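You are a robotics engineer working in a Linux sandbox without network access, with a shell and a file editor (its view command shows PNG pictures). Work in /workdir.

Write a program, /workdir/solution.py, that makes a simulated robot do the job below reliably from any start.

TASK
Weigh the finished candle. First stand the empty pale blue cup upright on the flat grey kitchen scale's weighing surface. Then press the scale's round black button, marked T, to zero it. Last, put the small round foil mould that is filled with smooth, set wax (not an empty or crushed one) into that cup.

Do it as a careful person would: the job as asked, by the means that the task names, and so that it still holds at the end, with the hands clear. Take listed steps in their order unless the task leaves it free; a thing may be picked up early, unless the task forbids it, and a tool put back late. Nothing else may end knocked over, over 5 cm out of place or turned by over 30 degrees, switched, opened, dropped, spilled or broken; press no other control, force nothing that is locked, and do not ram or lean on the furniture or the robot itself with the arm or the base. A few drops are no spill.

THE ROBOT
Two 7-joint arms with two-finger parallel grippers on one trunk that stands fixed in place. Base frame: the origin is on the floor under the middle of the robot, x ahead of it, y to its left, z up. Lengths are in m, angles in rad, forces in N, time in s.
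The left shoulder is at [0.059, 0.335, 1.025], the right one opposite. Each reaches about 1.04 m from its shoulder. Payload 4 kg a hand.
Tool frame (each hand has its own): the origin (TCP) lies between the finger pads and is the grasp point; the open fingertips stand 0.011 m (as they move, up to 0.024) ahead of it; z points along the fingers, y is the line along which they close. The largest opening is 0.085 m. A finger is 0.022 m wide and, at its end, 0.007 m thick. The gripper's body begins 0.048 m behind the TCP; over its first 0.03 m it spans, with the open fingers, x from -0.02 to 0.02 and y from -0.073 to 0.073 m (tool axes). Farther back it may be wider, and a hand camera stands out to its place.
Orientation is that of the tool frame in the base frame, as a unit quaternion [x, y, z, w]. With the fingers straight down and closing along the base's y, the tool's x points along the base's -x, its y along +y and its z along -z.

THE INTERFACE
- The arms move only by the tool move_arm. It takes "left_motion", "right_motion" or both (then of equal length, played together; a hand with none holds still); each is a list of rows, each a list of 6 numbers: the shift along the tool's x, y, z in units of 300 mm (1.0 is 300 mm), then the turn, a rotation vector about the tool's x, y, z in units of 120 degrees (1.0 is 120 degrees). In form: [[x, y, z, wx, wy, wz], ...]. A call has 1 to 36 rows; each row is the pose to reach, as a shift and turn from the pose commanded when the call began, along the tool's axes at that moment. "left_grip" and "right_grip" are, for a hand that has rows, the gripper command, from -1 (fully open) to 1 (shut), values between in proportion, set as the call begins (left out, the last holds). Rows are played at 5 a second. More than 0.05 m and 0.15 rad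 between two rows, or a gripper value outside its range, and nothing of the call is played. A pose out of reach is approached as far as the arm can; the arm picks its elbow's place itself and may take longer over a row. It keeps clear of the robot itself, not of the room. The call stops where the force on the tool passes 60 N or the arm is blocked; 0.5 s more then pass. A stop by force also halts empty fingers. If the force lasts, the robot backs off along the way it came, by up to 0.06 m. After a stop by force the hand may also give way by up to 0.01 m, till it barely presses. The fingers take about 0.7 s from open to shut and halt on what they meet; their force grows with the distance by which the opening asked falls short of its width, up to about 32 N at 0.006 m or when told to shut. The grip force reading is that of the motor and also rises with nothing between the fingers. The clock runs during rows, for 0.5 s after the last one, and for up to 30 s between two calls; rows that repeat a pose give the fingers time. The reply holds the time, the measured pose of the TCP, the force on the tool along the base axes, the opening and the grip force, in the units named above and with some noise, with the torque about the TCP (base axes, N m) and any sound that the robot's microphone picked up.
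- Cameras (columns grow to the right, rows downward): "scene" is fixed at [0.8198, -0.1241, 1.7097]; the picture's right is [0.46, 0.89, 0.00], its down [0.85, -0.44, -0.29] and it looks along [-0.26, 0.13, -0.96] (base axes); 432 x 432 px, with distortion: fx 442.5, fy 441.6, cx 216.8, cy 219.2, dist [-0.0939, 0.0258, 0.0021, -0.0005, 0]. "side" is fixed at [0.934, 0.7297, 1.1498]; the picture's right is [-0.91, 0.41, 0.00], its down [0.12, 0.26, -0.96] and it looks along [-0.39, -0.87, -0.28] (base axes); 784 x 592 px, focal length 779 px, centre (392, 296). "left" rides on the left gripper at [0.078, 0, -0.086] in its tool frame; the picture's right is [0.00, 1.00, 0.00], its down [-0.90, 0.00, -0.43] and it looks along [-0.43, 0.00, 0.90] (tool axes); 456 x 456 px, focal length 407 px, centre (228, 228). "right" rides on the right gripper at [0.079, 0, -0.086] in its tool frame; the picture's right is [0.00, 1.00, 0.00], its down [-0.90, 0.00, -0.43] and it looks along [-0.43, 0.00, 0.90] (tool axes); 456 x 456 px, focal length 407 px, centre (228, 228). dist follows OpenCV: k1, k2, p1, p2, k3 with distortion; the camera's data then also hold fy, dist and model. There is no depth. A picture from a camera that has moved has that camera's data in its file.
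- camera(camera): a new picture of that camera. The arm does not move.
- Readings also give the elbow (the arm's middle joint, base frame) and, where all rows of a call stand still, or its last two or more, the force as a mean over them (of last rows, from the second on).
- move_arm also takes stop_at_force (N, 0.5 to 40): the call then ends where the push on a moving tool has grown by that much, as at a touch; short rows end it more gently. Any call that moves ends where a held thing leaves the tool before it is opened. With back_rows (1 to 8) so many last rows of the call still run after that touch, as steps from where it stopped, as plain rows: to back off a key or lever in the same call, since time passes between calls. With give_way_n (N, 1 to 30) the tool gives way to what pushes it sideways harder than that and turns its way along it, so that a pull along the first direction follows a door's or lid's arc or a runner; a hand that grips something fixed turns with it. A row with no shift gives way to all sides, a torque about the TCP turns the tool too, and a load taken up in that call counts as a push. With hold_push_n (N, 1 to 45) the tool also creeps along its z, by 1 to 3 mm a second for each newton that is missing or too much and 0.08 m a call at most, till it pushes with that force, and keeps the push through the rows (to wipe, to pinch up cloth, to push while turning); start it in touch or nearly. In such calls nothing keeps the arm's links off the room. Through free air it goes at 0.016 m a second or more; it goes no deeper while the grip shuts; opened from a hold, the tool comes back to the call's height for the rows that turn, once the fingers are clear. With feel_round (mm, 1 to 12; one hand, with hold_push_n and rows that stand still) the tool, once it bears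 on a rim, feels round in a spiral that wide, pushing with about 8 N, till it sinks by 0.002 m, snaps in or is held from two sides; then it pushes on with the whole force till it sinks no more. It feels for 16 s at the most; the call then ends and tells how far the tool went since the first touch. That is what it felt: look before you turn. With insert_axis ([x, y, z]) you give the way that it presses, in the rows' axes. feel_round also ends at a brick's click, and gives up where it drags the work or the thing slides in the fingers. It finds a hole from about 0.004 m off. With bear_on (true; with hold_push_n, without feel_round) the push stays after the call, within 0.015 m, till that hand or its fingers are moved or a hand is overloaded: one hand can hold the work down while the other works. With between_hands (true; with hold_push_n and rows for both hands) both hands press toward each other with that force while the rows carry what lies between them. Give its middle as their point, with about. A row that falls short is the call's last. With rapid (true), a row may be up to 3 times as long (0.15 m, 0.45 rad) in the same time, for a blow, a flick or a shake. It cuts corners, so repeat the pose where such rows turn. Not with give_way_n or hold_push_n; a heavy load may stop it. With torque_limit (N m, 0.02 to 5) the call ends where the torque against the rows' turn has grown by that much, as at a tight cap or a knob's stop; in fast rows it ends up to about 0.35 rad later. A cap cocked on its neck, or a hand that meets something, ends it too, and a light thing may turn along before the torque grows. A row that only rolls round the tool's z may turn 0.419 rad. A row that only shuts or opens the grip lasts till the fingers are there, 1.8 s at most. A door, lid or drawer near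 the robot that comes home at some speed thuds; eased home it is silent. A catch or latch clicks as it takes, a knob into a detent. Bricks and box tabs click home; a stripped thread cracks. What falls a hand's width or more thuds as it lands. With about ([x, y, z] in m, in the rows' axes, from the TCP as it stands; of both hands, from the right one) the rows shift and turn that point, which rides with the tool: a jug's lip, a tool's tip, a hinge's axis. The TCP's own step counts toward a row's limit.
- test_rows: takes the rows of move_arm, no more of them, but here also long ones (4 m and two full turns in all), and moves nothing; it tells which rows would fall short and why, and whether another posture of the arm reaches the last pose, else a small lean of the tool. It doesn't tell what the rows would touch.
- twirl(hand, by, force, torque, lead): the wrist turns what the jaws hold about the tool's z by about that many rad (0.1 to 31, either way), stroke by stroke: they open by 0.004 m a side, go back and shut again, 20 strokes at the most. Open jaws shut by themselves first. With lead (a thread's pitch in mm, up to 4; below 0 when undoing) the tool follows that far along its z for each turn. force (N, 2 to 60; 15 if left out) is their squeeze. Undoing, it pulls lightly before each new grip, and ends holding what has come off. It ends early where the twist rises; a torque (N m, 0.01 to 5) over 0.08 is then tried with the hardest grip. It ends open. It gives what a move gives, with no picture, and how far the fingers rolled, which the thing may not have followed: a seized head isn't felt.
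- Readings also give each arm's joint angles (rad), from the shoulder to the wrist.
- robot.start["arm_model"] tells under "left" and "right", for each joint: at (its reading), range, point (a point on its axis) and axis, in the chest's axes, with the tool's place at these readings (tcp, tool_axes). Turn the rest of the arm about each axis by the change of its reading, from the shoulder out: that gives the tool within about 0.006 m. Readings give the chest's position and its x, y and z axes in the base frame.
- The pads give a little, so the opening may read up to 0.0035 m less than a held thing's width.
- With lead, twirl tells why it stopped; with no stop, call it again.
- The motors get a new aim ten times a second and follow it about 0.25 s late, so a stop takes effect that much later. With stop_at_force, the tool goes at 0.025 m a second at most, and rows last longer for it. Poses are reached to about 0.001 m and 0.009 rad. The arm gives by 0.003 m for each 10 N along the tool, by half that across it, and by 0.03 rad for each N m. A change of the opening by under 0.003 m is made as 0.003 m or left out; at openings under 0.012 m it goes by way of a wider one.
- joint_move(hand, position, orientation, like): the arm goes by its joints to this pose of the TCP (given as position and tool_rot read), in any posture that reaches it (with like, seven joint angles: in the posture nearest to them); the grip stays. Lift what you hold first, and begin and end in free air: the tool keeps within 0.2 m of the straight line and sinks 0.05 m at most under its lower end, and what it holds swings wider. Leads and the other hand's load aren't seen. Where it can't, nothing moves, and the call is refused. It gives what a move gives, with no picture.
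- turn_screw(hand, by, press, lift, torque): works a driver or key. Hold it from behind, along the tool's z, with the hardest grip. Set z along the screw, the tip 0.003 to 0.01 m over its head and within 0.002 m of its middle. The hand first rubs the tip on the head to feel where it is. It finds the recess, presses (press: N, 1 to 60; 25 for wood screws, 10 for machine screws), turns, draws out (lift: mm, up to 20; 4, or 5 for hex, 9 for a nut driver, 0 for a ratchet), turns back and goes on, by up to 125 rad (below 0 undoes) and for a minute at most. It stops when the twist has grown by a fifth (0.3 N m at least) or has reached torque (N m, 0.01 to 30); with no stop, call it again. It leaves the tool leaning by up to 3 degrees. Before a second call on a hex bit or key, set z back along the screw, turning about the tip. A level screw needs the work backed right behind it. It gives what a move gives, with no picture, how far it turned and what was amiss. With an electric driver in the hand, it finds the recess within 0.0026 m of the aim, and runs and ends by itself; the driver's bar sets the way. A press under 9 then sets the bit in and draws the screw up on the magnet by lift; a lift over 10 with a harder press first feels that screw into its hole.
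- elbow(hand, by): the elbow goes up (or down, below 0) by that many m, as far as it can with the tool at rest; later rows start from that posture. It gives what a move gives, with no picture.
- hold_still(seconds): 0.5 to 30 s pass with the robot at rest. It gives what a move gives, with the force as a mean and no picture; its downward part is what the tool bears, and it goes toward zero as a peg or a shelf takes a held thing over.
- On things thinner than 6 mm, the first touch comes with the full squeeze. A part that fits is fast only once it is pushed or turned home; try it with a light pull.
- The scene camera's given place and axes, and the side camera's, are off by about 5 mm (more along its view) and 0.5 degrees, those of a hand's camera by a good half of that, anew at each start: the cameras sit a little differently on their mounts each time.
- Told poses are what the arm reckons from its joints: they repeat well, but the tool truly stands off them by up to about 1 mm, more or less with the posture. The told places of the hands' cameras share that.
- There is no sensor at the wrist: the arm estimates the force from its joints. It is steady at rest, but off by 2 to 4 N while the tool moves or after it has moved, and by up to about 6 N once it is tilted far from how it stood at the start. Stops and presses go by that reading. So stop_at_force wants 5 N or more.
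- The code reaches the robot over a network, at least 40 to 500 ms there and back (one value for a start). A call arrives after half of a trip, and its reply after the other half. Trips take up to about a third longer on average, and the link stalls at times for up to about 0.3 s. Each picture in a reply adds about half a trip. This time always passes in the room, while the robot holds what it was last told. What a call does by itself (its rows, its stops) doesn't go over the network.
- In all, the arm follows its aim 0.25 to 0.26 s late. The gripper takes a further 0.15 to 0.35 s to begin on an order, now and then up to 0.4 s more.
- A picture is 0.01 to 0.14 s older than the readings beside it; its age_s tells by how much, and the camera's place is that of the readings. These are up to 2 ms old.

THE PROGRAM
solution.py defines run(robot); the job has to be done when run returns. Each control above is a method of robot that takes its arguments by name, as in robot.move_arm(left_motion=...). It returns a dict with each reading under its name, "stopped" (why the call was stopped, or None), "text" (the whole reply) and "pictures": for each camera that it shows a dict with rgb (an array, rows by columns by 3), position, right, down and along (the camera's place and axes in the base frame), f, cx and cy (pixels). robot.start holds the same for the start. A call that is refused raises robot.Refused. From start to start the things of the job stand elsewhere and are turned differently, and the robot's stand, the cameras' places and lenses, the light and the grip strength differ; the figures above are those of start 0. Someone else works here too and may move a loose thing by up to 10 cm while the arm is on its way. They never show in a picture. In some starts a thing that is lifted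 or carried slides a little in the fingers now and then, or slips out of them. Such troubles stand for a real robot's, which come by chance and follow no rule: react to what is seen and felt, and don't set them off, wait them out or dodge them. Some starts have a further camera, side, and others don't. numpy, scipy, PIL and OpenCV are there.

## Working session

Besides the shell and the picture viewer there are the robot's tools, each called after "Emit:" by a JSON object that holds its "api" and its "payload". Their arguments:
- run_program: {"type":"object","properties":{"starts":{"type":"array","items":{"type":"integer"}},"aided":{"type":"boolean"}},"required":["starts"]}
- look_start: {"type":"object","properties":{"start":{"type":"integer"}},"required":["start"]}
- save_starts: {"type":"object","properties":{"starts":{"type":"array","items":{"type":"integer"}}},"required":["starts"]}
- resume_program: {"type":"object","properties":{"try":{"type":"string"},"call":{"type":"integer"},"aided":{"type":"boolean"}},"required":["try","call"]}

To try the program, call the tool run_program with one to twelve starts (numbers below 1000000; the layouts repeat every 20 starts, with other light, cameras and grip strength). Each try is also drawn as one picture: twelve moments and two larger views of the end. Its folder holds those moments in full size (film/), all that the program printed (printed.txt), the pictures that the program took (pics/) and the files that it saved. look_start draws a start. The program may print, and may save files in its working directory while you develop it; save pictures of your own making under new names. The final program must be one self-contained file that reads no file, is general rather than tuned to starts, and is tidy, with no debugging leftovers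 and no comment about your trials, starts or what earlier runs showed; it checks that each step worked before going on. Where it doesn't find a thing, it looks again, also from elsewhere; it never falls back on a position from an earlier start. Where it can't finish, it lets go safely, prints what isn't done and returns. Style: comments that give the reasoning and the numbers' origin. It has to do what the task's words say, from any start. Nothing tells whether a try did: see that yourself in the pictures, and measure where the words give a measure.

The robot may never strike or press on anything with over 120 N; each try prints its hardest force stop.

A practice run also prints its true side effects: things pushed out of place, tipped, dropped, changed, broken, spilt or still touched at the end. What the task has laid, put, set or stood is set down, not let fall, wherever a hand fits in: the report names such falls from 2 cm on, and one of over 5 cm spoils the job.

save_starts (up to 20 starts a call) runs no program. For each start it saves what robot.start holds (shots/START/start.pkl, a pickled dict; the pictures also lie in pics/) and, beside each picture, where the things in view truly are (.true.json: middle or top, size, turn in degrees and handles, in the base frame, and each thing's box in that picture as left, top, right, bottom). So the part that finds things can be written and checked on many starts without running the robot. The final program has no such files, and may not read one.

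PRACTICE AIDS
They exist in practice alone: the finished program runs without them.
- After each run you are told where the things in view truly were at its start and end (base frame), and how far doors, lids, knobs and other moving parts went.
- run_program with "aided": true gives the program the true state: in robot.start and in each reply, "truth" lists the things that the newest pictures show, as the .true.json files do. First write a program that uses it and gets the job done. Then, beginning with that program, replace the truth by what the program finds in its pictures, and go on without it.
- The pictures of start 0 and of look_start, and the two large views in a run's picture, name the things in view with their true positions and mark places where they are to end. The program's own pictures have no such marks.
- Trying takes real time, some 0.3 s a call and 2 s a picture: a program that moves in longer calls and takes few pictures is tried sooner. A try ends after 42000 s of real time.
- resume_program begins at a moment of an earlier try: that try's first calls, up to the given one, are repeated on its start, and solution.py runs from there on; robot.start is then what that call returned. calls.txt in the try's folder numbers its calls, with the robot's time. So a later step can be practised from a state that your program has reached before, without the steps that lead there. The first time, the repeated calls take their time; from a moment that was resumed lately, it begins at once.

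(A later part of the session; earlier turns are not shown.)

```bash
cd /workdir && cat src/p1_head.py src/p3_hand.py
```

```text
"""Weigh the candle: cup onto the scale, press T, wax-filled mould into the cup.

The fixed camera gives rough places. Every place that a hand acts on is then
measured from close by with that hand's camera, which is first calibrated
against its own fingertips. After each step the program looks at what is really
on the scale and does whichever step is due, so that a moved or slipped thing
leads to a repeat of the step.

Lengths are in m, angles in rad, forces in N; places are in the base frame.
"""
import math
from collections import namedtuple
from contextlib import suppress

import cv2
import numpy as np
from scipy.optimize import least_squares
from scipy.spatial.transform import Rotation

UP = np.array([0.0, 0.0, 1.0])

# ---- The things' own dimensions ----
CUP_R, CUP_H, CUP_FLOOR = 0.040, 0.060, 0.004  # rim radius, height, floor thickness
CUP_TAPER = 0.13                               # radius lost for each m of depth
MOULD_R, MOULD_H = 0.0195, 0.014
WAX_R, WAX_H = 0.0175, 0.0125    # mean radius and height of the mould's crimped edge
SCALE_HALF, SCALE_H = np.array([0.110, 0.085]), 0.018
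# On the scale's top, from its middle: away from the display, and to the left.
PAN_AT, PAN_HALF = np.array([0.018, 0.0]), 0.070
BUTTON_AT, BUTTON_R, BUTTON_H = np.array([-0.086, -0.055]), 0.009, 0.003
DISPLAY_AT, DISPLAY_HALF = np.array([-0.086, 0.0]), np.array([0.012, 0.030])
BRAND_AT, BRAND_HALF = np.array([0.091, 0.0]), np.array([0.004, 0.021])
BENCH_HEIGHT = 0.76  # usual for a workbench; only seeds the measurement of it

# ---- The robot's dimensions ----
FULL_OPENING = 0.085
PAD_HALF_WIDTH = 0.011
# Behind its last 11 mm a finger is backed by a holder: 12.5 mm thick in all.
FINGER_END, FINGER_THICK = 0.011, 0.0125
CAMERA_AT = np.array([0.078, 0.0, -0.086])     # hand camera, in the tool frame
CAMERA_ALONG = np.array([-0.43, 0.0, 0.903])
TOP_DOWN_LEAN = 0.44  # leaning this far, the hand camera looks straight down
MOST_LEAN = 0.8       # any more, and the gripper's body nears the cup's rim
WRIST_BACK = 0.31     # from the TCP back to the wrist joint
ARM_SPAN = 0.72       # shoulder to wrist, 15 mm short of a straight elbow
EASY_POSTURE = [0.0, 0.3, 0.0, 1.6, 0.0, 1.4, 0.0]  # elbow up, rolling joints in mid-range


def unit(angle):
    """Level unit vector(s) at this heading."""
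    return np.stack([np.cos(angle), np.sin(angle), np.zeros_like(angle, float)], -1)


def circle(centre, radius, count=72):
    return centre + radius * unit(np.arange(count) * 2 * math.pi / count)


def at_level(place, height):
    return np.array([place[0], place[1], height])


def level_distance(a, b):
    return np.linalg.norm(np.subtract(a, b)[..., :2], axis=-1)


def tip_ahead(opening):
    """How far the fingertips stand ahead of the TCP.

    Each finger swings on a 57.5 mm link, whose end lies 37 mm out and 44 mm
    ahead of its pivot when fully open; the tips are then 10 mm ahead.
    """
    out = 0.037 - (FULL_OPENING - opening) / 2
    return 0.010 - 0.044 + math.sqrt(0.0575 ** 2 - out ** 2)


def box_corners(xs, ys, zs):
    return np.array([[x, y, z] for x in xs for y in ys for z in zs])


# The gripper's body and its camera, in the tool frame.
HAND_BOXES = (box_corners((-0.03, 0.03), (-0.06, 0.06), (-0.048, -0.09)),
              box_corners((0.055, 0.10), (-0.022, 0.022), (-0.075, -0.115)))


def finger_boxes(opening):
    """Corners (tool frame) of boxes round each pad, holder and linkage."""
    inner, tip = opening / 2, tip_ahead(opening)
    for side in (-1, 1):
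        for half_x, thick, start, end in ((PAD_HALF_WIDTH, 0.0075, 0.0, 0.038),
                                          (0.008, FINGER_THICK, 0.006, 0.042),
                                          (0.016, 0.034, 0.038, 0.065)):
            yield box_corners((-half_x, half_x), (side * inner, side * (inner + thick)),
                              (tip - start, tip - end))


class Scale(namedtuple("Scale", "centre yaw")):
    """The middle of the scale's top, and the heading away from its display."""

    def point(self, at):
        at = np.asarray(at)
        return (self.centre + at[..., :1] * unit(self.yaw)
                + at[..., 1:] * unit(self.yaw + math.pi / 2))

    def local(self, place):
        offset = np.asarray(place) - self.centre
        return np.stack([offset @ unit(self.yaw), offset @ unit(self.yaw + math.pi / 2)], -1)

    def corners(self, at, half):
        return self.point(at + half * np.array([[1, 1], [1, -1], [-1, -1], [-1, 1]]))

    def outside(self, place):
        """How far a place lies outside the scale's outline; below 0 inside it."""
        return (np.abs(self.local(place)) - SCALE_HALF).max(axis=-1)

    def sides(self, grow=0.0):
        """Points along its four sides, short of the round corners, moved outward by `grow`."""
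        ticks, ones = np.linspace(-0.7, 0.7, 20), np.ones(20)
        sides = np.vstack([np.column_stack(pair) for pair in
                           ((ones, ticks), (-ones, ticks), (ticks, ones), (ticks, -ones))])
        return self.point(sides * SCALE_HALF + grow * np.trunc(sides))


# ======================================================================
# Moving
# ======================================================================

class Upset(Exception):
    """A step went wrong; a fresh look will tell how to go on."""


class OutOfReach(Upset):
    """This arm can't get there as it stands; another posture or the other arm may."""


def downward(heading, lean):
    """Tool axes with the tips leaning toward `heading` and the camera on that far side.

    The fingers close along a level line, so an upright round thing stays upright.
    """
    x = unit(heading) * math.cos(lean) + UP * math.sin(lean)
    z = unit(heading) * math.sin(lean) - UP * math.cos(lean)
    return np.column_stack([x, np.cross(z, x), z])


class Hand:
    """One arm with its gripper and camera, moved in base-frame terms."""

    def __init__(self, robot, side):
        self.robot, self.side, self.reply = robot, side, robot.start
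        model = robot.start["arm_model"][side]
        self.shoulder = robot.start["chest position"] + model["point"][1] @ np.array(robot.start["chest axes"])
        self.asked = FULL_OPENING
        self.mount, self.neutral = None, 0.02
        self.prepare(robot.start["pictures"][side])

    def reading(self, name):
        return np.array(self.reply[f"{self.side}_{name}"])

    @property
    def position(self):
        return self.reading("position")

    @property
    def rotation(self):
        return Rotation.from_quat(self.reading("tool_rot")).as_matrix()

    @property
    def opening(self):
        return float(self.reading("opening"))

    def holds(self):
        """Empty fingers come to rest under 1 mm wider than asked, and then read 0.2 N at most."""
        return self.opening > self.asked + 0.0012 or self.reading("finger_force") > 0.7

    def prepare(self, picture):
        """A view with the mount's error taken out and the fingers masked."""
        view = View(picture, self.neutral)
        self.neutral = view.neutral
        if self.mount is None and self.opening > FULL_OPENING - 0.002:
            self.mount = measure_mount(view, self.position, self.rotation, self.opening)
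        if self.mount is not None:
            view.origin, view.axes = view.remounted(self.mount)
        for box in finger_boxes(self.opening):
            view.hide(self.position + box @ self.rotation.T)
        return view

    def look(self):
        return self.prepare(self.robot.camera(camera=self.side)["pictures"][self.side])

    def play(self, rows, opening=None, **stops):
        """Play rows of tool-frame shifts (m) and turns (rad); tells why they stopped early."""
        order = {f"{self.side}_motion": (np.array(rows) / ([0.3] * 3 + [math.radians(120)] * 3)).tolist()}
        if opening is not None:
            self.asked = opening
            order[f"{self.side}_grip"] = 1 - 2 * opening / FULL_OPENING
        self.reply = self.robot.move_arm(**order, **stops)
        return self.reply["stopped"]

    def grip(self, opening):
        """Work the fingers at rest; again if that is cut short, which leaves them halfway."""
        for _ in range(3):
            if not self.play(np.zeros((3, 6)), opening):
                return

    def nudge(self, shift):
        """A step from the pose last commanded, so that steps add up against resistance."""
        return self.play([[*(shift @ self.rotation), 0, 0, 0]])

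    def glide(self, position, rotation, step, opening=None, **stops):
        """One straight move, eased in and out, of at most `step` a row."""
        shift = (position - self.position) @ self.rotation
        turn = Rotation.from_matrix(self.rotation.T @ rotation).as_rotvec()
        # Easing makes the middle rows 1.5 times the mean. A call has 36 rows, of
        # which the last two stand still to let the arm catch up.
        count = 1.5 * max(np.linalg.norm(shift) / step, np.linalg.norm(turn) / 0.12)
        count = int(np.clip(math.ceil(count), 1, 34))
        phase = np.minimum(np.arange(1, count + 3) / count, 1)
        return self.play(np.outer(phase ** 2 * (3 - 2 * phase), [*shift, *turn]), opening, **stops)

    def go(self, position, rotation=None, step=0.04, opening=None, within=0.003, **stops):
        """Move through free air and make sure of having arrived."""
        rotation = self.rotation if rotation is None else rotation
        for _ in range(3):
            stopped = self.glide(position, rotation, step, opening, **stops)
            if stopped:
                raise Upset(f"the move was stopped: {stopped}")
            if np.linalg.norm(position - self.position) < within:
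                return
            opening = None
        if np.linalg.norm(position - self.position) > within + 0.002:
            raise OutOfReach(f"the {self.side} hand doesn't reach its place")

    def back_off(self, distance, step=0.02):
        """Withdraw along the fingers: that never needs more reach."""
        self.go(self.position - distance * self.rotation[:, 2], step=step, within=0.01)

    def withdrawn(self, height):
        """Where withdrawing along the fingers brings the TCP to this height."""
        return self.position + (height - self.position[2]) / self.rotation[2, 2] * self.rotation[:, 2]

    def heading_to(self, place):
        """Straight out from the shoulder, along which a lean adds most reach."""
        return math.atan2(*(place - self.shoulder)[1::-1])

    def lean_for(self, heading, place):
        """The lean that gives a view from straight above, or more if the reach needs it."""
        lean = TOP_DOWN_LEAN
        while lean < MOST_LEAN and np.linalg.norm(
                place - WRIST_BACK * downward(heading, lean)[:, 2] - self.shoulder) > ARM_SPAN:
            lean += 0.02
        return lean

    def facing(self, place):
        heading = self.heading_to(place)
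        return downward(heading, self.lean_for(heading, place))

    def look_from_above(self, place, distance):
        """Open the fingers and centre the camera on `place` from this far."""
        rotation = self.facing(place)
        self.go(place - rotation @ (CAMERA_AT + distance * CAMERA_ALONG), rotation,
                opening=FULL_OPENING, within=0.02)
        return self.look()

    def park(self):
        """Hang in front of the own shoulder, short of the table and off the fixed camera's view of it.

        Straight moves can wind the shoulder up to a joint's end. Here the upper arm
        stands upright, so a move by the joints unwinds it with the hand hardly stirring.
        It also rolls the camera to the far side, where it rises as the hand leans.
        """
        place = self.shoulder + [0.29, 0.12 * np.sign(self.shoulder[1]), 0.08]
        if self.glide(place, downward(0.0 if self.rotation[0, 0] > 0 else math.pi, 0.0), 0.04):
            raise Upset(f"the {self.side} hand's way back is blocked")
        with suppress(self.robot.Refused):  # the posture that it has will mostly do as well
            self.reply = self.robot.joint_move(
                hand=self.side, position=place.tolist(), like=EASY_POSTURE,
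                orientation=Rotation.from_matrix(downward(0.0, 0.0)).as_quat().tolist())
```

```bash
cd /workdir && ls runs/046_start3012 && sed -n 36,80p runs/046_start3012/calls.txt | cut -c1-260 && cat dev/tap.py && cat dev/mk.sh && cat dev/x_resume.py
```

```text
calls.txt
film
film.png
pics
printed.txt
solution.py
36 76.3 s move_arm
37 78.1 s move_arm
38 80.3 s move_arm
39 83.4 s move_arm
40 83.5 s camera
41 85.9 s move_arm
42 86.0 s camera
43 88.3 s move_arm
44 88.4 s camera
45 90.2 s move_arm
46 90.3 s camera
47 92.4 s move_arm
48 92.4 s camera
49 94.3 s move_arm
50 96.5 s move_arm
51 98.5 s move_arm
52 100.4 s move_arm
53 103.0 s move_arm
54 103.1 s camera
55 106.3 s move_arm
56 107.5 s move_arm
57 108.7 s move_arm
58 111.0 s move_arm
59 112.6 s move_arm
60 114.0 s move_arm
61 114.8 s move_arm
62 120.7 s move_arm
63 122.3 s move_arm
64 123.1 s move_arm
65 129.1 s move_arm
66 131.2 s move_arm
67 131.9 s move_arm
68 134.1 s move_arm
69 137.3 s move_arm
70 142.6 s move_arm
71 148.6 s move_arm
72 151.4 s move_arm
73 154.7 s move_arm
74 154.7 s camera
75 157.0 s move_arm
76 157.1 s camera
77 158.7 s move_arm
78 158.8 s camera
79 160.5 s move_arm
80 160.6 s camera


# ---------------- development wrapper ----------------
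import pickle as _pickle, sys as _sys, traceback as _tb
_run = run
class _Tap:
    def __init__(s, robot):
        s.r = robot; s.start = robot.start; s.Refused = robot.Refused; s.log = [('start', {}, robot.start)]
    def __getattr__(s, name):
        f = getattr(s.r, name)
        def call(**k):
            fr = _sys._getframe(1); st = []
            while fr and fr.f_code.co_name != 'run':
                if fr.f_code.co_name not in ('play', 'glide', 'call'): st.append(fr.f_code.co_name)
                fr = fr.f_back
            tag = '/'.join(st[::-1][1:])
            r = f(**k); s.log.append((tag, k, r))
            if name == 'move_arm':
                h = 'left' if 'left_motion' in k else 'right'
                g = k.get(h + '_grip')
                print(f"{len(s.log)-1:3d} t{r['clock']:.1f} {tag} {h[0]} n{len(k[h+'_motion'])} p{r[h+'_position']} F{r[h+'_ft_force']} w{r[h+'_opening']} {r[h+'_finger_force']}",
                      '' if g is None else f'ask {(1-g)*0.0425:.4f}', r['stopped'] or '', r.get('heard') or '')
            else:
                t = r.get('truth') or []
                if isinstance(t, dict): t = t['things']
                print(f"{len(s.log)-1:3d} {tag} {name} {k}", *[(x['name'][:8], x['centre'], x['tilt']) for x in t if x['name'] in ('weighing cup', 'wax-filled foil mould')])
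            return r
        return call
def _spy(name):
    f = globals()[name]
    def g(*a, **k):
        r = f(*a, **k); print('      ', name, np.round(r, 4) if isinstance(r, (np.ndarray, float)) else (np.round(r.centre, 4), round(r.yaw, 3)) if isinstance(r, Scale) else r); return r
    globals()[name] = g
for _n in ('see_cup', 'see_mould', 'see_scale', 'see_button', 'reads_zero', 'roughness', 'measure_mount', 'see_tumbled', 'scale_is_at'): _spy(_n)
CUP = CUP._replace(see=see_cup); MOULD = MOULD._replace(see=see_mould)
def run(robot):
    t = _Tap(robot)
    import io, contextlib
    buf = io.StringIO()
    with contextlib.redirect_stdout(buf):
        try: _run(t)
        except Exception: _tb.print_exc(file=_sys.stdout)
    _pickle.dump(t.log, open('log.pkl', 'wb')); open('trace.txt', 'w').write(buf.getvalue())
    print(*[l[:170] for l in buf.getvalue().splitlines() if not l[:4].strip().isdigit() and not l.startswith('    ') or 'left the tool' in l or 'thud' in l], sep='\n')
#!/bin/bash
# mk.sh [dev [extra.py]]
cd /workdir; cat src/p1_head.py src/p2_vision.py src/p3_hand.py src/p4_job.py > solution.py
if [ "$1" = dev ]; then cat $2 dev/tap.py >> solution.py < /dev/null; fi
python -m pyflakes solution.py 2>/dev/null; python -c "import ast;ast.parse(open('solution.py').read())"; wc -l solution.py


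_begin = Job.begin
def _b(self):
    t = self.robot.start.get('truth') or []
    if isinstance(t, dict): t = t['things']
    m = [x for x in t if x['name'].startswith('wax-filled')][0]
    self.hand = self.hands[0]
    self.hand.asked = self.hand.opening
    c = [x for x in t if x['name'] == 'weighing cup'][0]
    self.scale = Scale(np.array(c['centre']) + [-0.018, 0, -0.03], 0.0)
    self.table, self.table_measured, self.tared, self.mould = 0.764, True, True, TUMBLED
    self.last_seen[MOULD.name] = np.array([m['centre'][0] + 0.03, m['centre'][1] - 0.04, 0.776])
Job.begin = _b
_init = Job.__init__
def _i(self, robot):
    for s in ('left', 'right'):
        robot.start['pictures'][s] = robot.camera(camera=s)['pictures'][s]
    _init(self, robot)
Job.__init__ = _i
```

```bash
cd /workdir && cp solution.py dev/keep_clean.py && cat > solution.py <<'EOF'
import numpy as np
def show(tag, r):
    print(tag, r['clock'], r['left_position'], r['left_tool_rot'], 'F', r['left_ft_force'], 'w', r['left_opening'], r['left_finger_force'], r.get('stopped'), r.get('heard'))
def truth(r):
    t = r.get('truth') or []
    if isinstance(t, dict): t = t['things']
    print([(x['name'][:8], x['centre'], x['tilt']) for x in t if x['name'] in ('weighing cup', 'wax-filled foil mould')])
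def run(robot):
    show('start', robot.start); print(robot.start['text'][:900])
    truth(robot.camera(camera='left'))
    for w in (0.0425, 0.036, 0.044, 0.036):
        r = robot.move_arm(left_motion=[[0]*6]*3, left_grip=1-2*w/0.085)
        show(w, r)
        truth(robot.camera(camera='left'))
EOF
```

```text
(no output)
```

Emit:
{"api": "resume_program", "payload": {"try": "046_start3012", "call": 58, "aided": true}}

```text
start 3012: the program ran to its end; ended at 122 s after 9 calls; force stops 0; side effects: filled mould is still touched; weigh cup is still touched; picture: runs/047_start3012/film.png
truly, at the start (base frame, m): weighing cup middle [0.595, 0.244, 0.794], turned 63.0 degrees; kitchen scale pan top [0.768, -0.05, 0.782], turned -90.0 degrees; kitchen scale tare button middle [0.664, -0.105, 0.783], slid to -0.0 (shut 0.0, open 0.002); wax-filled foil mould middle [0.573, 0.006, 0.771], turned 173.0 degrees; sponge middle [0.65, -0.28, 0.78]
truly, at the end (base frame, m): weighing cup middle [0.772, -0.051, 0.812], turned 44.0 degrees; kitchen scale pan top [0.768, -0.05, 0.782], turned -90.0 degrees; kitchen scale tare button middle [0.664, -0.105, 0.783], slid to -0.0 (shut 0.0, open 0.002); wax-filled foil mould middle [0.775, -0.053, 0.816], turned 178.0 degrees; kitchen scale middle [0.75, -0.05, 0.773], turned -90.0 degrees; pink toadstool figurine middle [0.985, -0.072, 0.787], turned -50.0 degrees; black toadstool figurine middle [0.98, -0.14, 0.787], turned -10.0 degrees; pink lip balm pot middle [0.963, 0.075, 0.786], turned -90.0 degrees; red toadstool figurine middle [1.005, -0.005, 0.787], turned -90.0 degrees; small ink pad middle [0.962, 0.105, 0.777], turned -90.0 degrees; yellow toadstool figurine middle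 [0.975, -0.195, 0.787], turned 30.0 degrees; sponge middle [0.65, -0.28, 0.78]; paper clip box middle [0.962, 0.144, 0.778], turned -90.0 degrees; magenta craft box middle [1.064, 0.012, 0.823], turned -90.0 degrees; wax pellet tub middle [0.86, -0.34, 0.802], turned -90.0 degrees; clear card case middle [1.012, 0.146, 0.819], turned -90.0 degrees
truly, parts that move: kitchen scale tare button slides from 0 (shut) to 2 (open) mm: -0 at the start, -0 to 2 on the way, -0 at the end
start 111.0 [0.7704, -0.0508, 0.8343] [0.946, -0.24, 0.211, 0.058] F [0.4, -1.7, 4.1] w 0.0384 7.8 None None
clock: 111.0
left_position: [0.7704, -0.0508, 0.8343]
left_tool_rot: [0.946, -0.24, 0.211, 0.058]
left_ft_force: [0.4, -1.7, 4.1]
left_mean force: [0.04, -1.67, 3.96]
left_wrist_torque: [0.16, 0.21, 0.11]
left_opening: 0.0384
left_finger_force: 7.8
left_joint angles: [0.396, 1.124, -0.281, 0.78, 0.316, 0.824, -0.131]
left_elbow: [0.4121, 0.1891, 1.2079]
right_position: [0.35, -0.4549, 1.1051]
right_tool_rot: [1.0, -0.001, 0.0, -0.001]
right_ft_force: [-1.5, 1.5, -1.2]
right_mean force: [-1.42, 1.5, -1.12]
right_wrist_torque: [-0.2, -0.07, -0.09]
right_opening: 0.0852
right_finger_force: 0.1
right_joint angles: [-0.565, 0.012, -0.155, 1.656, 0.002, 1.473, 0.408]
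right_elbow: [0.0608, -0.337, 1.446]
left joints allow a turn about the tool's z of: [3.491, -3.316]
chest position: [-0.0, -0.0, 1.0248]
chest axes: [[1.0, 0.0, 0.0001], [0.0, 1.0, 0.0], [-0.0001, 0.0, 1.0]]
[('weighing', [0.772, -0.051, 0.812], 0), ('wax-fill', [0.775, -0.053, 0.816], 0)]
0.0425 112.7 [0.7704, -0.0513, 0.8342] [0.946, -0.24, 0.211, 0.058] F [0.1, -1.7, 4.2] w 0.0401 0.1 None None
[('weighing', [0.772, -0.051, 0.812], 0), ('wax-fill', [0.775, -0.053, 0.816], 1)]
0.036 114.2 [0.7707, -0.0506, 0.8343] [0.946, -0.24, 0.211, 0.057] F [0.6, -2.4, 4.1] w 0.0384 9.2 None None
[('weighing', [0.772, -0.051, 0.812], 0), ('wax-fill', [0.775, -0.053, 0.816], 0)]
0.044 120.3 [0.7708, -0.0511, 0.8343] [0.946, -0.24, 0.211, 0.057] F [0.3, -2.4, 3.9] w 0.0401 0.0 None None
[('weighing', [0.772, -0.051, 0.812], 0), ('wax-fill', [0.775, -0.053, 0.817], 1)]
0.036 122.0 [0.7707, -0.0508, 0.8344] [0.946, -0.24, 0.212, 0.057] F [-0.1, -1.7, 3.9] w 0.0384 9.7 None None
[('weighing', [0.772, -0.051, 0.812], 0), ('wax-fill', [0.775, -0.053, 0.816], 0)]
```

```bash
cd /workdir && ls runs | tr '\n' ' ' | sed 's/_start/_/g' | cut -c1-3000; echo; for d in runs/0{3,4}*; do if [ -f $d/trace.txt ]; then echo -n "$(basename $d) "; grep -m1 'release_in_cup/grip' $d/trace.txt | sed 's/.*release_in_cup.grip//' | cut -c1-110; fi; done | tail -70
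```

```text
002_0 003_4 004_4 005_4 005_6 008_1 008_2 008_3 009_0 009_10 009_4 009_5 009_6 009_7 009_8 009_9 010_0 010_4 010_6 011_0 012_11 012_12 012_13 012_14 012_15 012_16 012_17 012_18 012_19 012_20 012_21 012_22 013_0 014_12 015_4 016_12 017_4 018_2 018_5 018_7 018_8 019_2 019_5 019_7 019_8 020_1 020_10 020_13 020_16 020_3 020_8 021_100 021_101 021_102 021_103 021_104 021_105 021_106 021_107 021_108 021_109 021_110 021_111 022_1 022_3 022_6 022_9 023_1 023_4 023_6 023_9 024_4 024_6 024_9 025_0 025_112 025_113 025_114 025_115 025_116 025_118 025_119 025_12 025_17 025_4 025_6 030_1004 030_1007 030_1032 030_1040 030_1048 030_1062 030_1079 030_115 031_120 031_121 031_122 031_123 031_124 031_125 031_126 031_127 031_128 031_129 031_130 031_131 032_124 032_128 032_129 033_124 033_129 034_2000 034_2001 034_2002 034_2003 034_2004 034_2005 034_2006 034_2007 034_2008 034_2009 035_2010 035_2011 035_2012 035_2013 035_2014 035_2015 035_2016 035_2017 035_2018 035_2019 036_2017 037_1002 037_1010 037_1011 037_1025 037_1033 037_1041 037_1077 037_15 037_2017 038_1002 038_1010 038_1011 038_1025 038_1033 038_1041 038_1077 038_2017 039_1001 039_1003 039_1004 039_1017 040_3000 040_3001 040_3002 040_3003 040_3004 040_3005 040_3006 040_3007 040_3008 040_3009 041_3009 042_3009 043_3009 044_3009 045_3009 046_3010 046_3011 046_3012 046_3013 046_3014 046_3015 046_3016 046_3017 046_3018 046_3019 047_3012 

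030_start1004  l n3 p[0.7701, -0.0976, 0.8375] F[-0.6, -1.5, -0.1] w0.0417 0.1 ask 0.0425  
030_start1007  l n3 p[0.7697, -0.0487, 0.8384] F[1.2, 1.1, -0.1] w0.0417 0.1 ask 0.0425  
030_start1032  l n3 p[0.767, -0.0491, 0.8385] F[0.3, -1.8, 0.0] w0.0429 0.0 ask 0.0425  
030_start1040  l n3 p[0.7687, -0.0989, 0.8387] F[1.0, 2.0, -0.5] w0.0428 0.1 ask 0.0425  
030_start1048  l n3 p[0.7675, 0.0023, 0.837] F[1.5, -0.8, 2.6] w0.0415 0.1 ask 0.0425  
030_start1062  l n3 p[0.718, -0.0491, 0.8384] F[2.0, -0.1, 2.5] w0.0428 0.1 ask 0.0425  
030_start1079  l n3 p[0.7673, -0.0512, 0.8383] F[-0.4, -1.6, -0.4] w0.0417 0.0 ask 0.0425  
030_start115  l n3 p[0.7184, -0.1013, 0.8346] F[0.6, 0.6, 2.7] w0.0405 0.0 ask 0.0425  
031_start120  l n3 p[0.7673, -0.1023, 0.8411] F[1.1, -0.3, 1.7] w0.0421 0.0 ask 0.0425  
031_start121  l n3 p[0.7207, -0.0474, 0.839] F[0.4, 0.4, 2.3] w0.0415 0.1 ask 0.0425  
031_start122  l n3 p[0.7188, -0.0505, 0.8363] F[-2.6, 0.9, -1.0] w0.0421 0.1 ask 0.0425  
031_start123  l n3 p[0.7138, -0.0476, 0.8371] F[-0.5, -0.8, 1.3] w0.04 0.2 ask 0.0425  
031_start124  l n3 p[0.768, -0.1002, 0.8383] F[0.4, 0.3, 1.6] w0.0429 0.1 ask 0.0425  
031_start125  l n3 p[0.7141, -0.0473, 0.8381] F[0.5, -0.4, 1.5] w0.0416 0.0 ask 0.0425  
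031_start126  l n3 p[0.7161, -0.0506, 0.8402] F[1.5, -0.7, 1.4] w0.0415 0.1 ask 0.0425  
031_start127  l n3 p[0.7678, -0.0499, 0.8379] F[0.3, -0.5, -0.9] w0.0417 0.0 ask 0.0425  
031_start128  l n3 p[0.7684, -0.0004, 0.8378] F[2.3, -1.5, 2.5] w0.0416 0.0 ask 0.0425  
031_start129  l n3 p[0.7173, -0.1014, 0.8378] F[-3.1, 1.1, -0.3] w0.0419 0.1 ask 0.0425  
031_start130  l n3 p[0.7181, -0.0977, 0.8383] F[3.1, -0.3, -1.3] w0.0424 0.1 ask 0.0425  
031_start131  l n3 p[0.7155, -0.0522, 0.8384] F[0.8, -0.7, 1.0] w0.0416 0.1 ask 0.0425  
032_start124 032_start128 032_start129 033_start124  l n3 p[0.7674, -0.1015, 0.8393] F[0.5, 1.0, 3.0] w0.0429 0.1 ask 0.0425  
033_start129  l n3 p[0.7162, -0.1007, 0.8371] F[-2.1, -0.4, 0.0] w0.0419 0.0 ask 0.0425  
036_start2017 038_start1002  l n3 p[0.7188, -0.0477, 0.8375] F[0.1, 3.4, 1.0] w0.0421 0.1 ask 0.0425  
038_start1010  l n3 p[0.7186, -0.1003, 0.8379] F[-0.4, 1.3, -1.5] w0.0415 0.0 ask 0.0425  
038_start1011  l n3 p[0.7158, -0.0502, 0.8382] F[2.0, -0.4, 0.4] w0.0415 0.2 ask 0.0425  
038_start1025  l n3 p[0.7185, -0.0492, 0.8388] F[0.1, 2.2, 0.8] w0.0418 0.0 ask 0.0425  
038_start1033  l n3 p[0.7192, -0.05, 0.8374] F[1.7, 1.4, 2.6] w0.0421 0.0 ask 0.0425  
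038_start1041  l n3 p[0.7187, -0.0506, 0.8395] F[2.3, 2.3, 0.6] w0.0416 0.0 ask 0.0425  
038_start1077  l n3 p[0.7172, 0.0001, 0.8371] F[1.4, 0.3, -0.5] w0.042 0.1 ask 0.0425  
038_start2017  l n3 p[0.7177, -0.0001, 0.8373] F[3.4, 1.5, -1.9] w0.0425 0.1 ask 0.0425  
039_start1001  r n3 p[0.7171, -0.0497, 0.8385] F[1.0, 1.4, 1.8] w0.042 0.1 ask 0.0425  
039_start1003  r n3 p[0.7192, -0.051, 0.8387] F[0.6, -1.0, 1.9] w0.0416 0.0 ask 0.0425  
039_start1004  r n3 p[0.7668, -0.0997, 0.8373] F[2.4, 2.1, 1.1] w0.0423 0.0 ask 0.0425  
039_start1017  r n3 p[0.7177, -0.0023, 0.8374] F[-0.2, -1.7, 2.5] w0.0424 0.2 ask 0.0425  
041_start3009 
```

```bash
cd /workdir && cat src/p2_vision.py
```

```text
# ======================================================================
# Seeing
# ======================================================================

def log_colours(rgb):
    """Pinkness and blueness as log ratios, which shade and exposure don't change.

    A warm or cool cast trades red for blue, and so leaves pinkness alone too.
    """
    r, g, b = np.moveaxis(np.log(rgb + 4.0), -1, 0)
    return r + b - 2 * g, b - (r + g) / 2


def sample(image, pixels):
    """Bilinear values at pixel places (the first pixel's middle is 0.5, 0.5)."""
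    places = np.asarray(pixels, np.float32) - 0.5
    return cv2.remap(image, places[..., 0], places[..., 1], cv2.INTER_LINEAR,
                     borderMode=cv2.BORDER_CONSTANT, borderValue=0)


class View:
    """One picture with its camera's geometry."""

    def __init__(self, picture, neutral=0.02):
        self.rgb = picture["rgb"].astype(np.float32)
        self.origin = np.array(picture["position"], float)
        self.axes = np.column_stack([picture[k] for k in ("right", "down", "along")])
        self.focal = np.array([picture["f"], picture.get("fy", picture["f"])])
        self.middle = np.array([picture["cx"], picture["cy"]])
        self.distortion = picture.get("dist")
        self.usable = np.zeros(self.rgb.shape[:2], np.float32)
        self.usable[2:-2, 2:-2] = 1
        self.grey = self.rgb.mean(axis=2)
        self.pinkness, blueness = log_colours(cv2.GaussianBlur(self.rgb, (0, 0), 1.0))
        pink = self.pinkness > 0.22  # the table reads 0.45, grey, blue and wooden things 0 or less
        # The table is the white balance: grey things are 0.10 bluer than it.
        # After that, pink reads -0.10, the scale and foil 0, cup and wax 0.12 to 0.16.
        lit = pink & (self.grey > 70) & (self.rgb.max(axis=2) < 250)
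        self.neutral = float(np.median(blueness[lit])) + 0.10 if lit.mean() > 0.03 else neutral
        self.blueness = blueness - self.neutral
        self.ground = pink.astype(np.float32)  # what the things of the job can stand on
        self.lettering = np.zeros_like(self.ground)

    def project(self, points, mount=None):
        """Pixels of base-frame points; `mount` is a correction to try out."""
        origin, axes = (self.origin, self.axes) if mount is None else self.remounted(mount)
        seen = (np.asarray(points) - origin) @ axes
        depth = np.maximum(seen[..., 2], 1e-3)
        x, y = seen[..., 0] / depth, seen[..., 1] / depth
        if self.distortion is not None:
            k1, k2, p1, p2, k3 = self.distortion
            r2 = np.minimum(x * x + y * y, 1.5)  # the polynomial folds back far outside
            gain = 1 + r2 * (k1 + r2 * (k2 + r2 * k3))
            x, y = (x * gain + 2 * p1 * x * y + p2 * (r2 + 2 * x * x),
                    y * gain + p1 * (r2 + 2 * y * y) + 2 * p2 * x * y)
        return np.stack([x, y], -1) * self.focal + self.middle

    def remounted(self, mount):
        """The camera shifted along its own axes by mount[:3] and rolled by mount[3]."""
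        roll = Rotation.from_rotvec([0, 0, mount[3]]).as_matrix()
        return self.origin + self.axes @ mount[:3], self.axes @ roll

    def paint(self, mask, points, value):
        """Set a mask in the part of the picture that this convex body covers."""
        hull = cv2.convexHull(np.clip(self.project(points), -5000, 5000).astype(np.int32))
        cv2.fillConvexPoly(mask, hull, value)
        cv2.polylines(mask, [hull], True, value, 3)

    def hide(self, points):
        self.paint(self.usable, points, 0)

    def mean(self, image, points):
        """An image's mean over those of the points that are in sight; 0 if none is."""
        pixels = self.project(points)[None]
        usable = sample(self.usable, pixels) > 0.99
        return float(sample(image, pixels)[usable].mean()) if usable.any() else 0.0

    def stands_free(self, centre, radius):
        """Whether table or scale shows round it, as round no spot on the floor or on another bench."""
        return self.mean(self.ground, circle(centre, 1.6 * radius)) > 0.4

    def plan(self, centre, half, step):
        """Points of a level square round `centre`, and their pixels."""
        ticks = np.arange(-half, half + step / 2, step)
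        x, y = np.meshgrid(ticks, ticks)
        points = centre + np.stack([x, y, np.zeros_like(x)], -1)
        return points, self.project(points)

    def at_height(self, point, height):
        """Where the line of sight through `point` has this height."""
        return self.origin + (point - self.origin) * (height - self.origin[2]) / (point[2] - self.origin[2])


def fit_outline(view, image, outline, start, reaches, least_step):
    """Fit a shape's parameters to the edges where `image` falls off outward.

    `outline(parameters)` gives pixels on the shape and pixels just outside them.
    Each pass looks for the edge within its reach (pixels) of the outline, then
    solves robustly. Returns the parameters and the share of the outline that
    has an edge on it, or None if too little of it shows.
    """
    parameters = np.array(start, float)
    for reach in reaches:
        pixels, outside = outline(parameters)
        normals = outside - pixels
        normals /= np.linalg.norm(normals, axis=1, keepdims=True)
        ticks = np.arange(-reach - 1.5, reach + 1.51, 0.25)
        rays = pixels[:, None] + ticks[:, None] * normals[:, None]
        along = 1.2 * normals[:, None, ::-1] * [1, -1]
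        profiles = sum(sample(image, rays + k * along) for k in (-1, 0, 1)) / 3
        profiles = cv2.GaussianBlur(profiles, (9, 1), 2)
        fall = profiles[:, :-12] - profiles[:, 12:]  # over 3 pixels: lenses blur that much
        fall[sample(view.usable, rays[:, 6:-6]) < 0.99] = 0
        found = fall.max(axis=1) > least_step
        if found.sum() < 0.25 * len(found):
            return None
        edges = pixels + ticks[6:-6][fall.argmax(axis=1), None] * normals

        def misfit(values):
            return ((outline(values)[0] - edges) * normals).sum(axis=1)[found]

        parameters = least_squares(misfit, parameters, loss="cauchy", f_scale=max(0.7, reach / 5),
                                   x_scale=0.001, max_nfev=30).x
    return parameters, float((np.abs(misfit(parameters)) < max(1.2, reaches[-1] / 2)).sum() / len(found))


def finger_edges(opening):
    """Points on the pads' dark edges as the hand camera sees them, and points just outside."""
    tip, near, far = tip_ahead(opening), PAD_HALF_WIDTH, -0.0092  # the rubber is narrower
    face, seam, back = opening / 2 - 0.0004, opening / 2 + 0.002, opening / 2 + 0.0071
    lines = (((near, face + 0.001, tip - 0.001), (near, face + 0.006, tip - 0.001), (0, 0, 1)),
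             ((0.006, face, tip), (-0.006, face, tip), (0, -1, 0)),
             ((far, face, tip - 0.007), (far, face, tip - 0.030), (0, -1, 0)),
             # The pad's light grey side, against the rubber and against the holder.
             ((near, seam, tip - 0.005), (near, seam, tip - 0.033), (0, 1, 0)),
             ((near, back, tip - 0.014), (near, back, tip - 0.028), (0, -1, 0)))
    points, outward = [], []
    for side in (-1, 1):
        for first, last, normal in lines:
            points.append(np.linspace(first, last, 10) * [1, side, 1])
            outward.append(np.tile(np.multiply(normal, [1, side, 1]), (10, 1)))
    return np.vstack(points), np.vstack(points) + 0.001 * np.vstack(outward)


def measure_mount(view, tcp, rotation, opening):
    """The hand camera's error on its mount, from where the open fingers show.

    The told place is about 3 mm off, while cup and fingers have 2 mm of play.
    A small tilt is taken up as a shift, which is exact at the fingers' distance.
    """
    points, outside = (tcp + p @ rotation.T for p in finger_edges(opening))
    normals = view.project(outside) - view.project(points)
    normals *= 2 / np.linalg.norm(normals, axis=1, keepdims=True)
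    # A coarse search over four times the expected shift, then a fit.
    across, deep = np.arange(-0.0102, 0.0103, 0.0006), np.arange(-0.015, 0.0151, 0.0015)
    shifts = box_corners(across, across, deep)
    pixels = view.project(points[::2] - (shifts @ view.axes.T)[:, None])
    contrast = sample(view.grey, pixels + normals[::2]) - sample(view.grey, pixels - normals[::2])
    best = shifts[np.tanh(contrast / 25).sum(axis=1).argmax()]
    fit = fit_outline(view, -view.grey, lambda m: (view.project(points, m), view.project(outside, m)),
                      [*best, 0], (4, 3.5), 12)
    return fit[0] if fit and fit[1] > 0.75 else None


def find_discs(view, likeness, centre, half, radius, least):
    """Level discs of this radius near `centre`, best first, as (score, place).

    `likeness` is an image from 0 to 1; a disc is like inside and unlike round it.
    """
    step = radius / 8
    points, pixels = view.plan(centre, half + 1.4 * radius, step)
    usable = sample(view.usable, pixels) > 0.99
    like = sample(likeness, pixels)
    score, count = np.zeros_like(like), np.zeros_like(like)
    headings = unit(np.arange(24) * math.pi / 12)[:, 1::-1]
    for heading in headings:
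        inner, outer = (tuple(-np.rint(heading * k * radius / step).astype(int)) for k in (0.78, 1.28))
        both = np.roll(usable, inner, (0, 1)) & np.roll(usable, outer, (0, 1))
        score += both * np.roll(like, inner, (0, 1)) * (1 - np.roll(like, outer, (0, 1)))
        count += both
    # Up to 40 % of a disc may be hidden without costing it anything.
    score = cv2.GaussianBlur(score / np.maximum(count, 0.6 * len(headings)), (0, 0), 0.8)
    score[np.abs(points - centre).max(axis=2) > half] = 0
    peaks = (score == cv2.dilate(score, np.ones((9, 9), np.uint8))) & (score > least)
    return sorted(zip(score[peaks], points[peaks]), key=lambda peak: -peak[0])[:6]


def fit_circle(view, image, centre, radius, least_step, reach, free_height=False):
    """The level circle's middle that fits the edges within `reach` (m) of it."""
    def middle(values):
        return values if free_height else np.append(values, centre[2])

    def outline(values):
        return tuple(view.project(circle(middle(values), r)) for r in (radius, radius + 0.001))

    pixels_per_m = view.focal[0] / np.linalg.norm(centre - view.origin)
    last = max(2.5, reach * pixels_per_m / 3)
    fit = fit_outline(view, image, outline, centre if free_height else centre[:2],
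                      (max(last, reach * pixels_per_m), 1.5 * last, last), least_step)
    return fit and (middle(fit[0]), fit[1])


def pale_blue(view):
    return np.clip((view.blueness - 0.025) / 0.055, 0, 1)


def blue_edges(view):
    """Falls off from cup or wax to the pink table and to the grey scale alike."""
    return view.rgb[..., 2] - 0.75 * view.rgb[..., 0]


def roughness(view, centre, radius):
    """Fine contrast within a disc: crumpled foil glitters, set wax doesn't."""
    points, pixels = view.plan(centre, radius, 0.0005)
    light = np.log(sample(view.grey, pixels) + 10)
    inside = (np.linalg.norm(points - centre, axis=2) < radius) & (sample(view.usable, pixels) > 0.99)
    detail = light - cv2.GaussianBlur(light, (0, 0), 3)
    return float(detail[inside].std()) if inside.sum() > 50 else math.nan


def see_cup(view, near, half):
    """The middle of the upright cup's rim, within `half` of `near` and about as high.

    The rim's known width gives its height, which also tells it from other discs.
    If the cup leans on the scale's edge, only a third of its rim fits a level circle.
    """
    for _, rough in find_discs(view, pale_blue(view), near, half, CUP_R, 0.4):
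        fit = fit_circle(view, blue_edges(view), rough, CUP_R, 5, 0.008, free_height=True)
        if fit and fit[1] > 0.3 and abs(fit[0][2] - near[2]) < 0.03:
            return fit[0]
    return None


def see_mould(view, near, half):
    """The middle of the wax's top, within `half` of `near` and at its height."""
    for _, rough in find_discs(view, pale_blue(view), near, half, WAX_R, 0.5):
        fit = fit_circle(view, view.blueness, rough, WAX_R, 0.03, 0.005)
        if (fit and fit[1] > 0.4 and roughness(view, fit[0], 0.65 * WAX_R) < 0.06
                and view.stands_free(fit[0], MOULD_R)):
            return fit[0]
    return None


def see_tumbled(view, near, half):
    """A mould in any posture, by its glitter: (middle, width across, heading across).

    Glitter varies in every direction at once, which edges and shadows don't.
    """
    step = 0.0007
    points, pixels = view.plan(near, half + 0.03, step)

    def disc(width):
        return cv2.getStructuringElement(cv2.MORPH_ELLIPSE, (int(width / step) | 1,) * 2)

    light = np.log(sample(view.grey, pixels) + 10)
    glitter = np.sqrt(np.abs(cv2.cornerMinEigenVal(light, 5))) / 2  # foil 0.05 and more, table 0.01
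    usable = cv2.erode((sample(view.usable, pixels) > 0.99).astype(np.uint8), disc(0.005))
    patches = cv2.morphologyEx(usable * (glitter > 0.03), cv2.MORPH_CLOSE, disc(0.008))
    # Fill each patch, as the wax within the foil's edge is plain.
    cv2.drawContours(patches, cv2.findContours(patches, cv2.RETR_EXTERNAL, cv2.CHAIN_APPROX_SIMPLE)[0], -1, 1, -1)
    # Drop thin lines. Lettering glitters too, but is under 26 mm tall.
    patches = (cv2.morphologyEx(patches * (sample(view.lettering, pixels) < 0.01), cv2.MORPH_OPEN, disc(0.008))
               | cv2.morphologyEx(patches, cv2.MORPH_OPEN, disc(0.026)))
    found = []
    for contour in cv2.findContours(patches, cv2.RETR_EXTERNAL, cv2.CHAIN_APPROX_NONE)[0]:
        (column, row), sides, angle = cv2.minAreaRect(contour)
        middle = points[0, 0] + [column * step, row * step, 0]
        width, length = np.sort(sides) * step
        silvery = view.mean(view.blueness, circle(middle, 0.005)) > -0.1
        if (0.75 < length / (2 * MOULD_R) < 1.35 and width > MOULD_H and silvery
                and np.abs(middle - near).max() < half and view.stands_free(middle, MOULD_R)):
            found.append((middle, width, math.radians(angle + (0 if sides[0] < sides[1] else 90))))
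    return min(found, key=lambda patch: level_distance(patch[0], near), default=None)


def see_mould_anyhow(view, near, half):
    """Its middle, by the round wax if that shows, as this is the more exact."""
    place = see_mould(view, near, half)
    if place is None:
        patch = see_tumbled(view, near, half)
        place = patch and patch[0]
    return place


def cup_holds_mould(view, rim):
    """The empty cup's floor is plain; the mould's foil edge glitters on it."""
    return roughness(view, rim + (CUP_FLOOR + WAX_H - CUP_H) * UP, 0.024) > 0.05


def spot_scale(view, near, half):
    """The scale, roughly and either way round: a slab of its size amid the pink."""
    step = 0.003
    points, pixels = view.plan(near, half, step)
    slab = ((sample(view.ground, pixels) < 0.5) & (sample(view.usable, pixels) > 0.99)).astype(np.uint8)
    slab = cv2.morphologyEx(slab, cv2.MORPH_CLOSE, np.ones((3, 3), np.uint8))
    # Rolling a 0.10 m disc round inside it drops the cup and other neighbours.
    slab = cv2.morphologyEx(slab, cv2.MORPH_OPEN, cv2.getStructuringElement(cv2.MORPH_ELLIPSE, (33, 33)))
    found = []
    for contour in cv2.findContours(slab, cv2.RETR_EXTERNAL, cv2.CHAIN_APPROX_NONE)[0]:
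        (column, row), sides, angle = cv2.minAreaRect(contour)
        sizes = (np.sort(sides)[::-1] + 1) * step / (2 * SCALE_HALF)
        filled = cv2.contourArea(contour) / max(sides[0] * sides[1], 1)
        if filled > 0.85 and abs(sizes[0] / sizes[1] - 1) < 0.1 and abs(sizes.mean() - 1) < 0.2:
            centre = points[0, 0] + [column * step, row * step, 0]
            # It looks larger by as much as it is nearer than assumed.
            centre = view.origin + (centre - view.origin) / sizes.mean()
            yaw = math.radians(angle + (90 if sides[0] < sides[1] else 0))
            found.append((np.abs(sizes - 1).sum(), Scale(centre, yaw)))
    return min(found, key=lambda f: f[0])[1] if found else None


def see_button(view, near):
    """The middle of the black button's top, within a few mm of `near`."""
    _, pixels = view.plan(near, 0.018, 0.002)
    around = max(float(np.median(sample(view.grey, pixels))), 1.0)
    dark = np.clip((0.85 - view.grey / around) / 0.25, 0, 1)
    for _, rough in find_discs(view, dark, near, 0.008, BUTTON_R, 0.45):
        fit = fit_circle(view, -view.grey, rough, BUTTON_R, 8, 0.002)
        if fit and fit[1] > 0.5:
            return fit[0]
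    return None


def see_scale(view, near):
    """The scale's top from its four sides; the button tells which end is which."""
    rough = spot_scale(view, near, 0.3)
    if rough is None:
        return None

    def outline(values):
        return tuple(view.project(Scale(values[:3], values[3]).sides(grow)) for grow in (0, 0.001))

    fit = fit_outline(view, -view.pinkness, outline, [*rough.centre, rough.yaw], (10, 4, 2.5), 0.08)
    if fit is None or fit[1] < 0.6:
        return None
    for turn in (0, math.pi):
        scale = Scale(fit[0][:3], fit[0][3] + turn)
        if see_button(view, scale.point(BUTTON_AT) + BUTTON_H * UP) is not None:
            return scale
    return None


def scale_is_at(view, scale):
    """Whether pink lies just outside, and not just inside, what shows of this outline."""
    return view.mean(view.ground, scale.sides(0.01)) - view.mean(view.ground, scale.sides(-0.01)) > 0.8


def reads_zero(view, scale):
    """Whether the display says "0 g"; None where glare or a finger makes it unreadable."""
    step = 0.0004
    down, across = (np.arange(half - 0.0012, 0.0012 - half, -step) for half in DISPLAY_HALF)
    pixels = view.project(scale.point(DISPLAY_AT + np.stack(np.meshgrid(down, across, indexing="ij"), -1)))
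    light = cv2.GaussianBlur(sample(view.grey, pixels), (0, 0), 1)
    # Closing over 8 mm, wider than any stroke, leaves the blank display with its glare.
    blank = cv2.morphologyEx(light, cv2.MORPH_CLOSE, np.ones((21, 21), np.uint8))
    ink = blank - light
    darkest = np.percentile(ink, 97)
    if sample(view.usable, pixels).min() < 0.99 or darkest < 0.25 * np.median(blank):
        return None
    contours, nesting = cv2.findContours((ink > darkest / 2).astype(np.uint8),
                                         cv2.RETR_CCOMP, cv2.CHAIN_APPROX_SIMPLE)
    boxes = [cv2.boundingRect(contour) for contour in contours]
    # Characters are 15 mm tall; "0 g" is 29 mm wide, and a second digit adds 12 mm.
    characters = sorted((box, i) for i, box in enumerate(boxes)
                        if nesting[0, i, 3] < 0 and box[3] * step > 0.010)
    if len(characters) < 2:
        return None
    ((left, _, _, height), first), ((last, _, width, _), _) = characters[0], characters[-1]
    if (last + width - left) * step > 0.035:
        return False
    # Only a 0 has a hole of over half its height, but glare may break its ring.
    zero = any(box[3] > 0.55 * height for i, box in enumerate(boxes) if nesting[0, i, 3] == first)
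    return zero if zero or np.ptp(blank) < 0.2 * np.median(blank) else None
```

```bash
cd /workdir && cat > solution.py <<'EOF'
import numpy as np
def show(tag, r):
    print(tag, r['clock'], r['left_position'], 'F', r['left_ft_force'], 'w', r['left_opening'], r['left_finger_force'], r.get('stopped'), r.get('heard'))
def truth(r):
    t = r.get('truth') or []
    if isinstance(t, dict): t = t['things']
    print('    ', [(x['name'][:8], x['centre'], x['tilt']) for x in t if x['name'] in ('weighing cup', 'wax-filled foil mould')])
def run(robot):
    def grip(w):
        show(w, robot.move_arm(left_motion=[[0]*6]*3, left_grip=1-2*w/0.085)); truth(robot.camera(camera='left'))
    def back(d):
        show('back', robot.move_arm(left_motion=[[0, 0, -d/0.3, 0, 0, 0]])); truth(robot.camera(camera='left'))
    grip(0.0425); grip(0.036); back(0.004); grip(0.044); grip(0.036); back(0.004); grip(0.046); grip(0.036); back(0.004); grip(0.046); grip(0.036)
    robot.camera(camera='scene')
EOF
```

```text
(no output)
```

Emit:
{"api": "resume_program", "payload": {"try": "046_start3012", "call": 58, "aided": true}}

```text
start 3012: the program ran to its end; ended at 141 s after 23 calls; force stops 0; side effects: filled mould is still touched; weigh cup is still touched; picture: runs/048_start3012/film.png
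truly, at the start (base frame, m): weighing cup middle [0.595, 0.244, 0.794], turned 63.0 degrees; kitchen scale pan top [0.768, -0.05, 0.782], turned -90.0 degrees; kitchen scale tare button middle [0.664, -0.105, 0.783], slid to -0.0 (shut 0.0, open 0.002); wax-filled foil mould middle [0.573, 0.006, 0.771], turned 173.0 degrees; sponge middle [0.65, -0.28, 0.78]
truly, at the end (base frame, m): weighing cup middle [0.767, -0.049, 0.821], turned 44.0 degrees; kitchen scale pan top [0.768, -0.05, 0.782], turned -90.0 degrees; kitchen scale tare button middle [0.664, -0.105, 0.783], slid to -0.0 (shut 0.0, open 0.002); wax-filled foil mould middle [0.77, -0.05, 0.825], turned 178.0 degrees; kitchen scale middle [0.75, -0.05, 0.773], turned -90.0 degrees; pink toadstool figurine middle [0.985, -0.072, 0.787], turned -50.0 degrees; pink lip balm pot middle [0.963, 0.075, 0.786], turned -90.0 degrees; black toadstool figurine middle [0.98, -0.14, 0.787], turned -10.0 degrees; red toadstool figurine middle [1.005, -0.005, 0.787], turned -90.0 degrees; small ink pad middle [0.962, 0.105, 0.777], turned -90.0 degrees; yellow toadstool figurine middle [0.975, -0.195, 0.787], turned 30.0 degrees; sponge middle [0.65, -0.28, 0.78]; paper clip box middle [0.962, 0.144, 0.778], turned -90.0 degrees; magenta craft box middle [1.064, 0.012, 0.823], turned -90.0 degrees; wax pellet tub middle [0.86, -0.34, 0.802], turned -90.0 degrees; clear card case middle [1.012, 0.146, 0.819], turned -90.0 degrees
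truly, parts that move: kitchen scale tare button slides from 0 (shut) to 2 (open) mm: -0 at the start, -0 to -0 on the way, -0 at the end
0.0425 112.6 [0.7704, -0.0513, 0.8342] F [-0.4, -1.8, 4.1] w 0.0401 0.1 None None
     [('weighing', [0.772, -0.051, 0.812], 0), ('wax-fill', [0.775, -0.053, 0.816], 1)]
0.036 114.1 [0.7707, -0.0506, 0.8343] F [0.7, -2.2, 4.0] w 0.0384 9.2 None None
     [('weighing', [0.772, -0.051, 0.812], 0), ('wax-fill', [0.775, -0.053, 0.816], 0)]
back 115.0 [0.7683, -0.0493, 0.8348] F [1.0, -3.0, 1.0] w 0.0384 9.5 None None
     [('weighing', [0.77, -0.05, 0.813], 0), ('wax-fill', [0.773, -0.052, 0.817], 0)]
0.044 121.1 [0.7688, -0.0494, 0.8359] F [0.7, -2.8, 0.8] w 0.0401 0.1 None None
     [('weighing', [0.77, -0.049, 0.814], 0), ('wax-fill', [0.773, -0.051, 0.818], 1)]
0.036 122.6 [0.7688, -0.0494, 0.8358] F [0.6, -2.4, 1.2] w 0.0384 9.3 None None
     [('weighing', [0.77, -0.05, 0.814], 0), ('wax-fill', [0.773, -0.052, 0.818], 0)]
back 123.5 [0.7666, -0.0492, 0.839] F [-0.3, -1.7, 0.1] w 0.0384 9.1 None None
     [('weighing', [0.768, -0.05, 0.817], 0), ('wax-fill', [0.771, -0.051, 0.821], 0)]
0.046 129.6 [0.7668, -0.0491, 0.8391] F [-0.4, -1.8, 0.2] w 0.0403 0.0 None None
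     [('weighing', [0.768, -0.049, 0.817], 0), ('wax-fill', [0.771, -0.051, 0.821], 1)]
0.036 131.8 [0.7668, -0.0492, 0.84] F [-0.7, -1.7, 0.7] w 0.0384 8.1 None None
     [('weighing', [0.768, -0.05, 0.818], 0), ('wax-fill', [0.771, -0.051, 0.822], 0)]
back 132.7 [0.7661, -0.0477, 0.8431] F [0.3, -1.7, 1.2] w 0.0384 8.0 None None
     [('weighing', [0.767, -0.049, 0.821], 0), ('wax-fill', [0.77, -0.05, 0.825], 0)]
0.046 138.8 [0.7661, -0.0479, 0.8427] F [0.2, -1.9, 1.3] w 0.0403 0.1 None None
     [('weighing', [0.767, -0.048, 0.82], 0), ('wax-fill', [0.77, -0.05, 0.825], 1)]
0.036 141.0 [0.766, -0.0478, 0.843] F [0.1, -1.7, 0.9] w 0.0384 8.5 None None
     [('weighing', [0.767, -0.049, 0.821], 0), ('wax-fill', [0.77, -0.05, 0.825], 0)]
```

```bash
cd /workdir && cat > solution.py <<'EOF'
import numpy as np
def show(tag, r):
    print(tag, r['clock'], r['left_position'], 'F', r['left_ft_force'], 'w', r['left_opening'], r['left_finger_force'], r.get('stopped'), r.get('heard'))
def truth(r):
    t = r.get('truth') or []
    if isinstance(t, dict): t = t['things']
    print('    ', [(x['name'][:8], x['centre'], x['tilt']) for x in t if x['name'] in ('weighing cup', 'wax-filled foil mould')])
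def run(robot):
    def grip(w):
        show(w, robot.move_arm(left_motion=[[0]*6]*3, left_grip=1-2*w/0.085)); truth(robot.camera(camera='left'))
    def back(d):
        show('back', robot.move_arm(left_motion=[[0, 0, -d/0.3, 0, 0, 0]]*3)); truth(robot.camera(camera='left'))
    grip(0.0425); grip(0.036); grip(0.032); back(0.008); grip(0.0435); grip(0.034); back(0.03)
    robot.camera(camera='scene')
EOF
```

```text
(no output)
```

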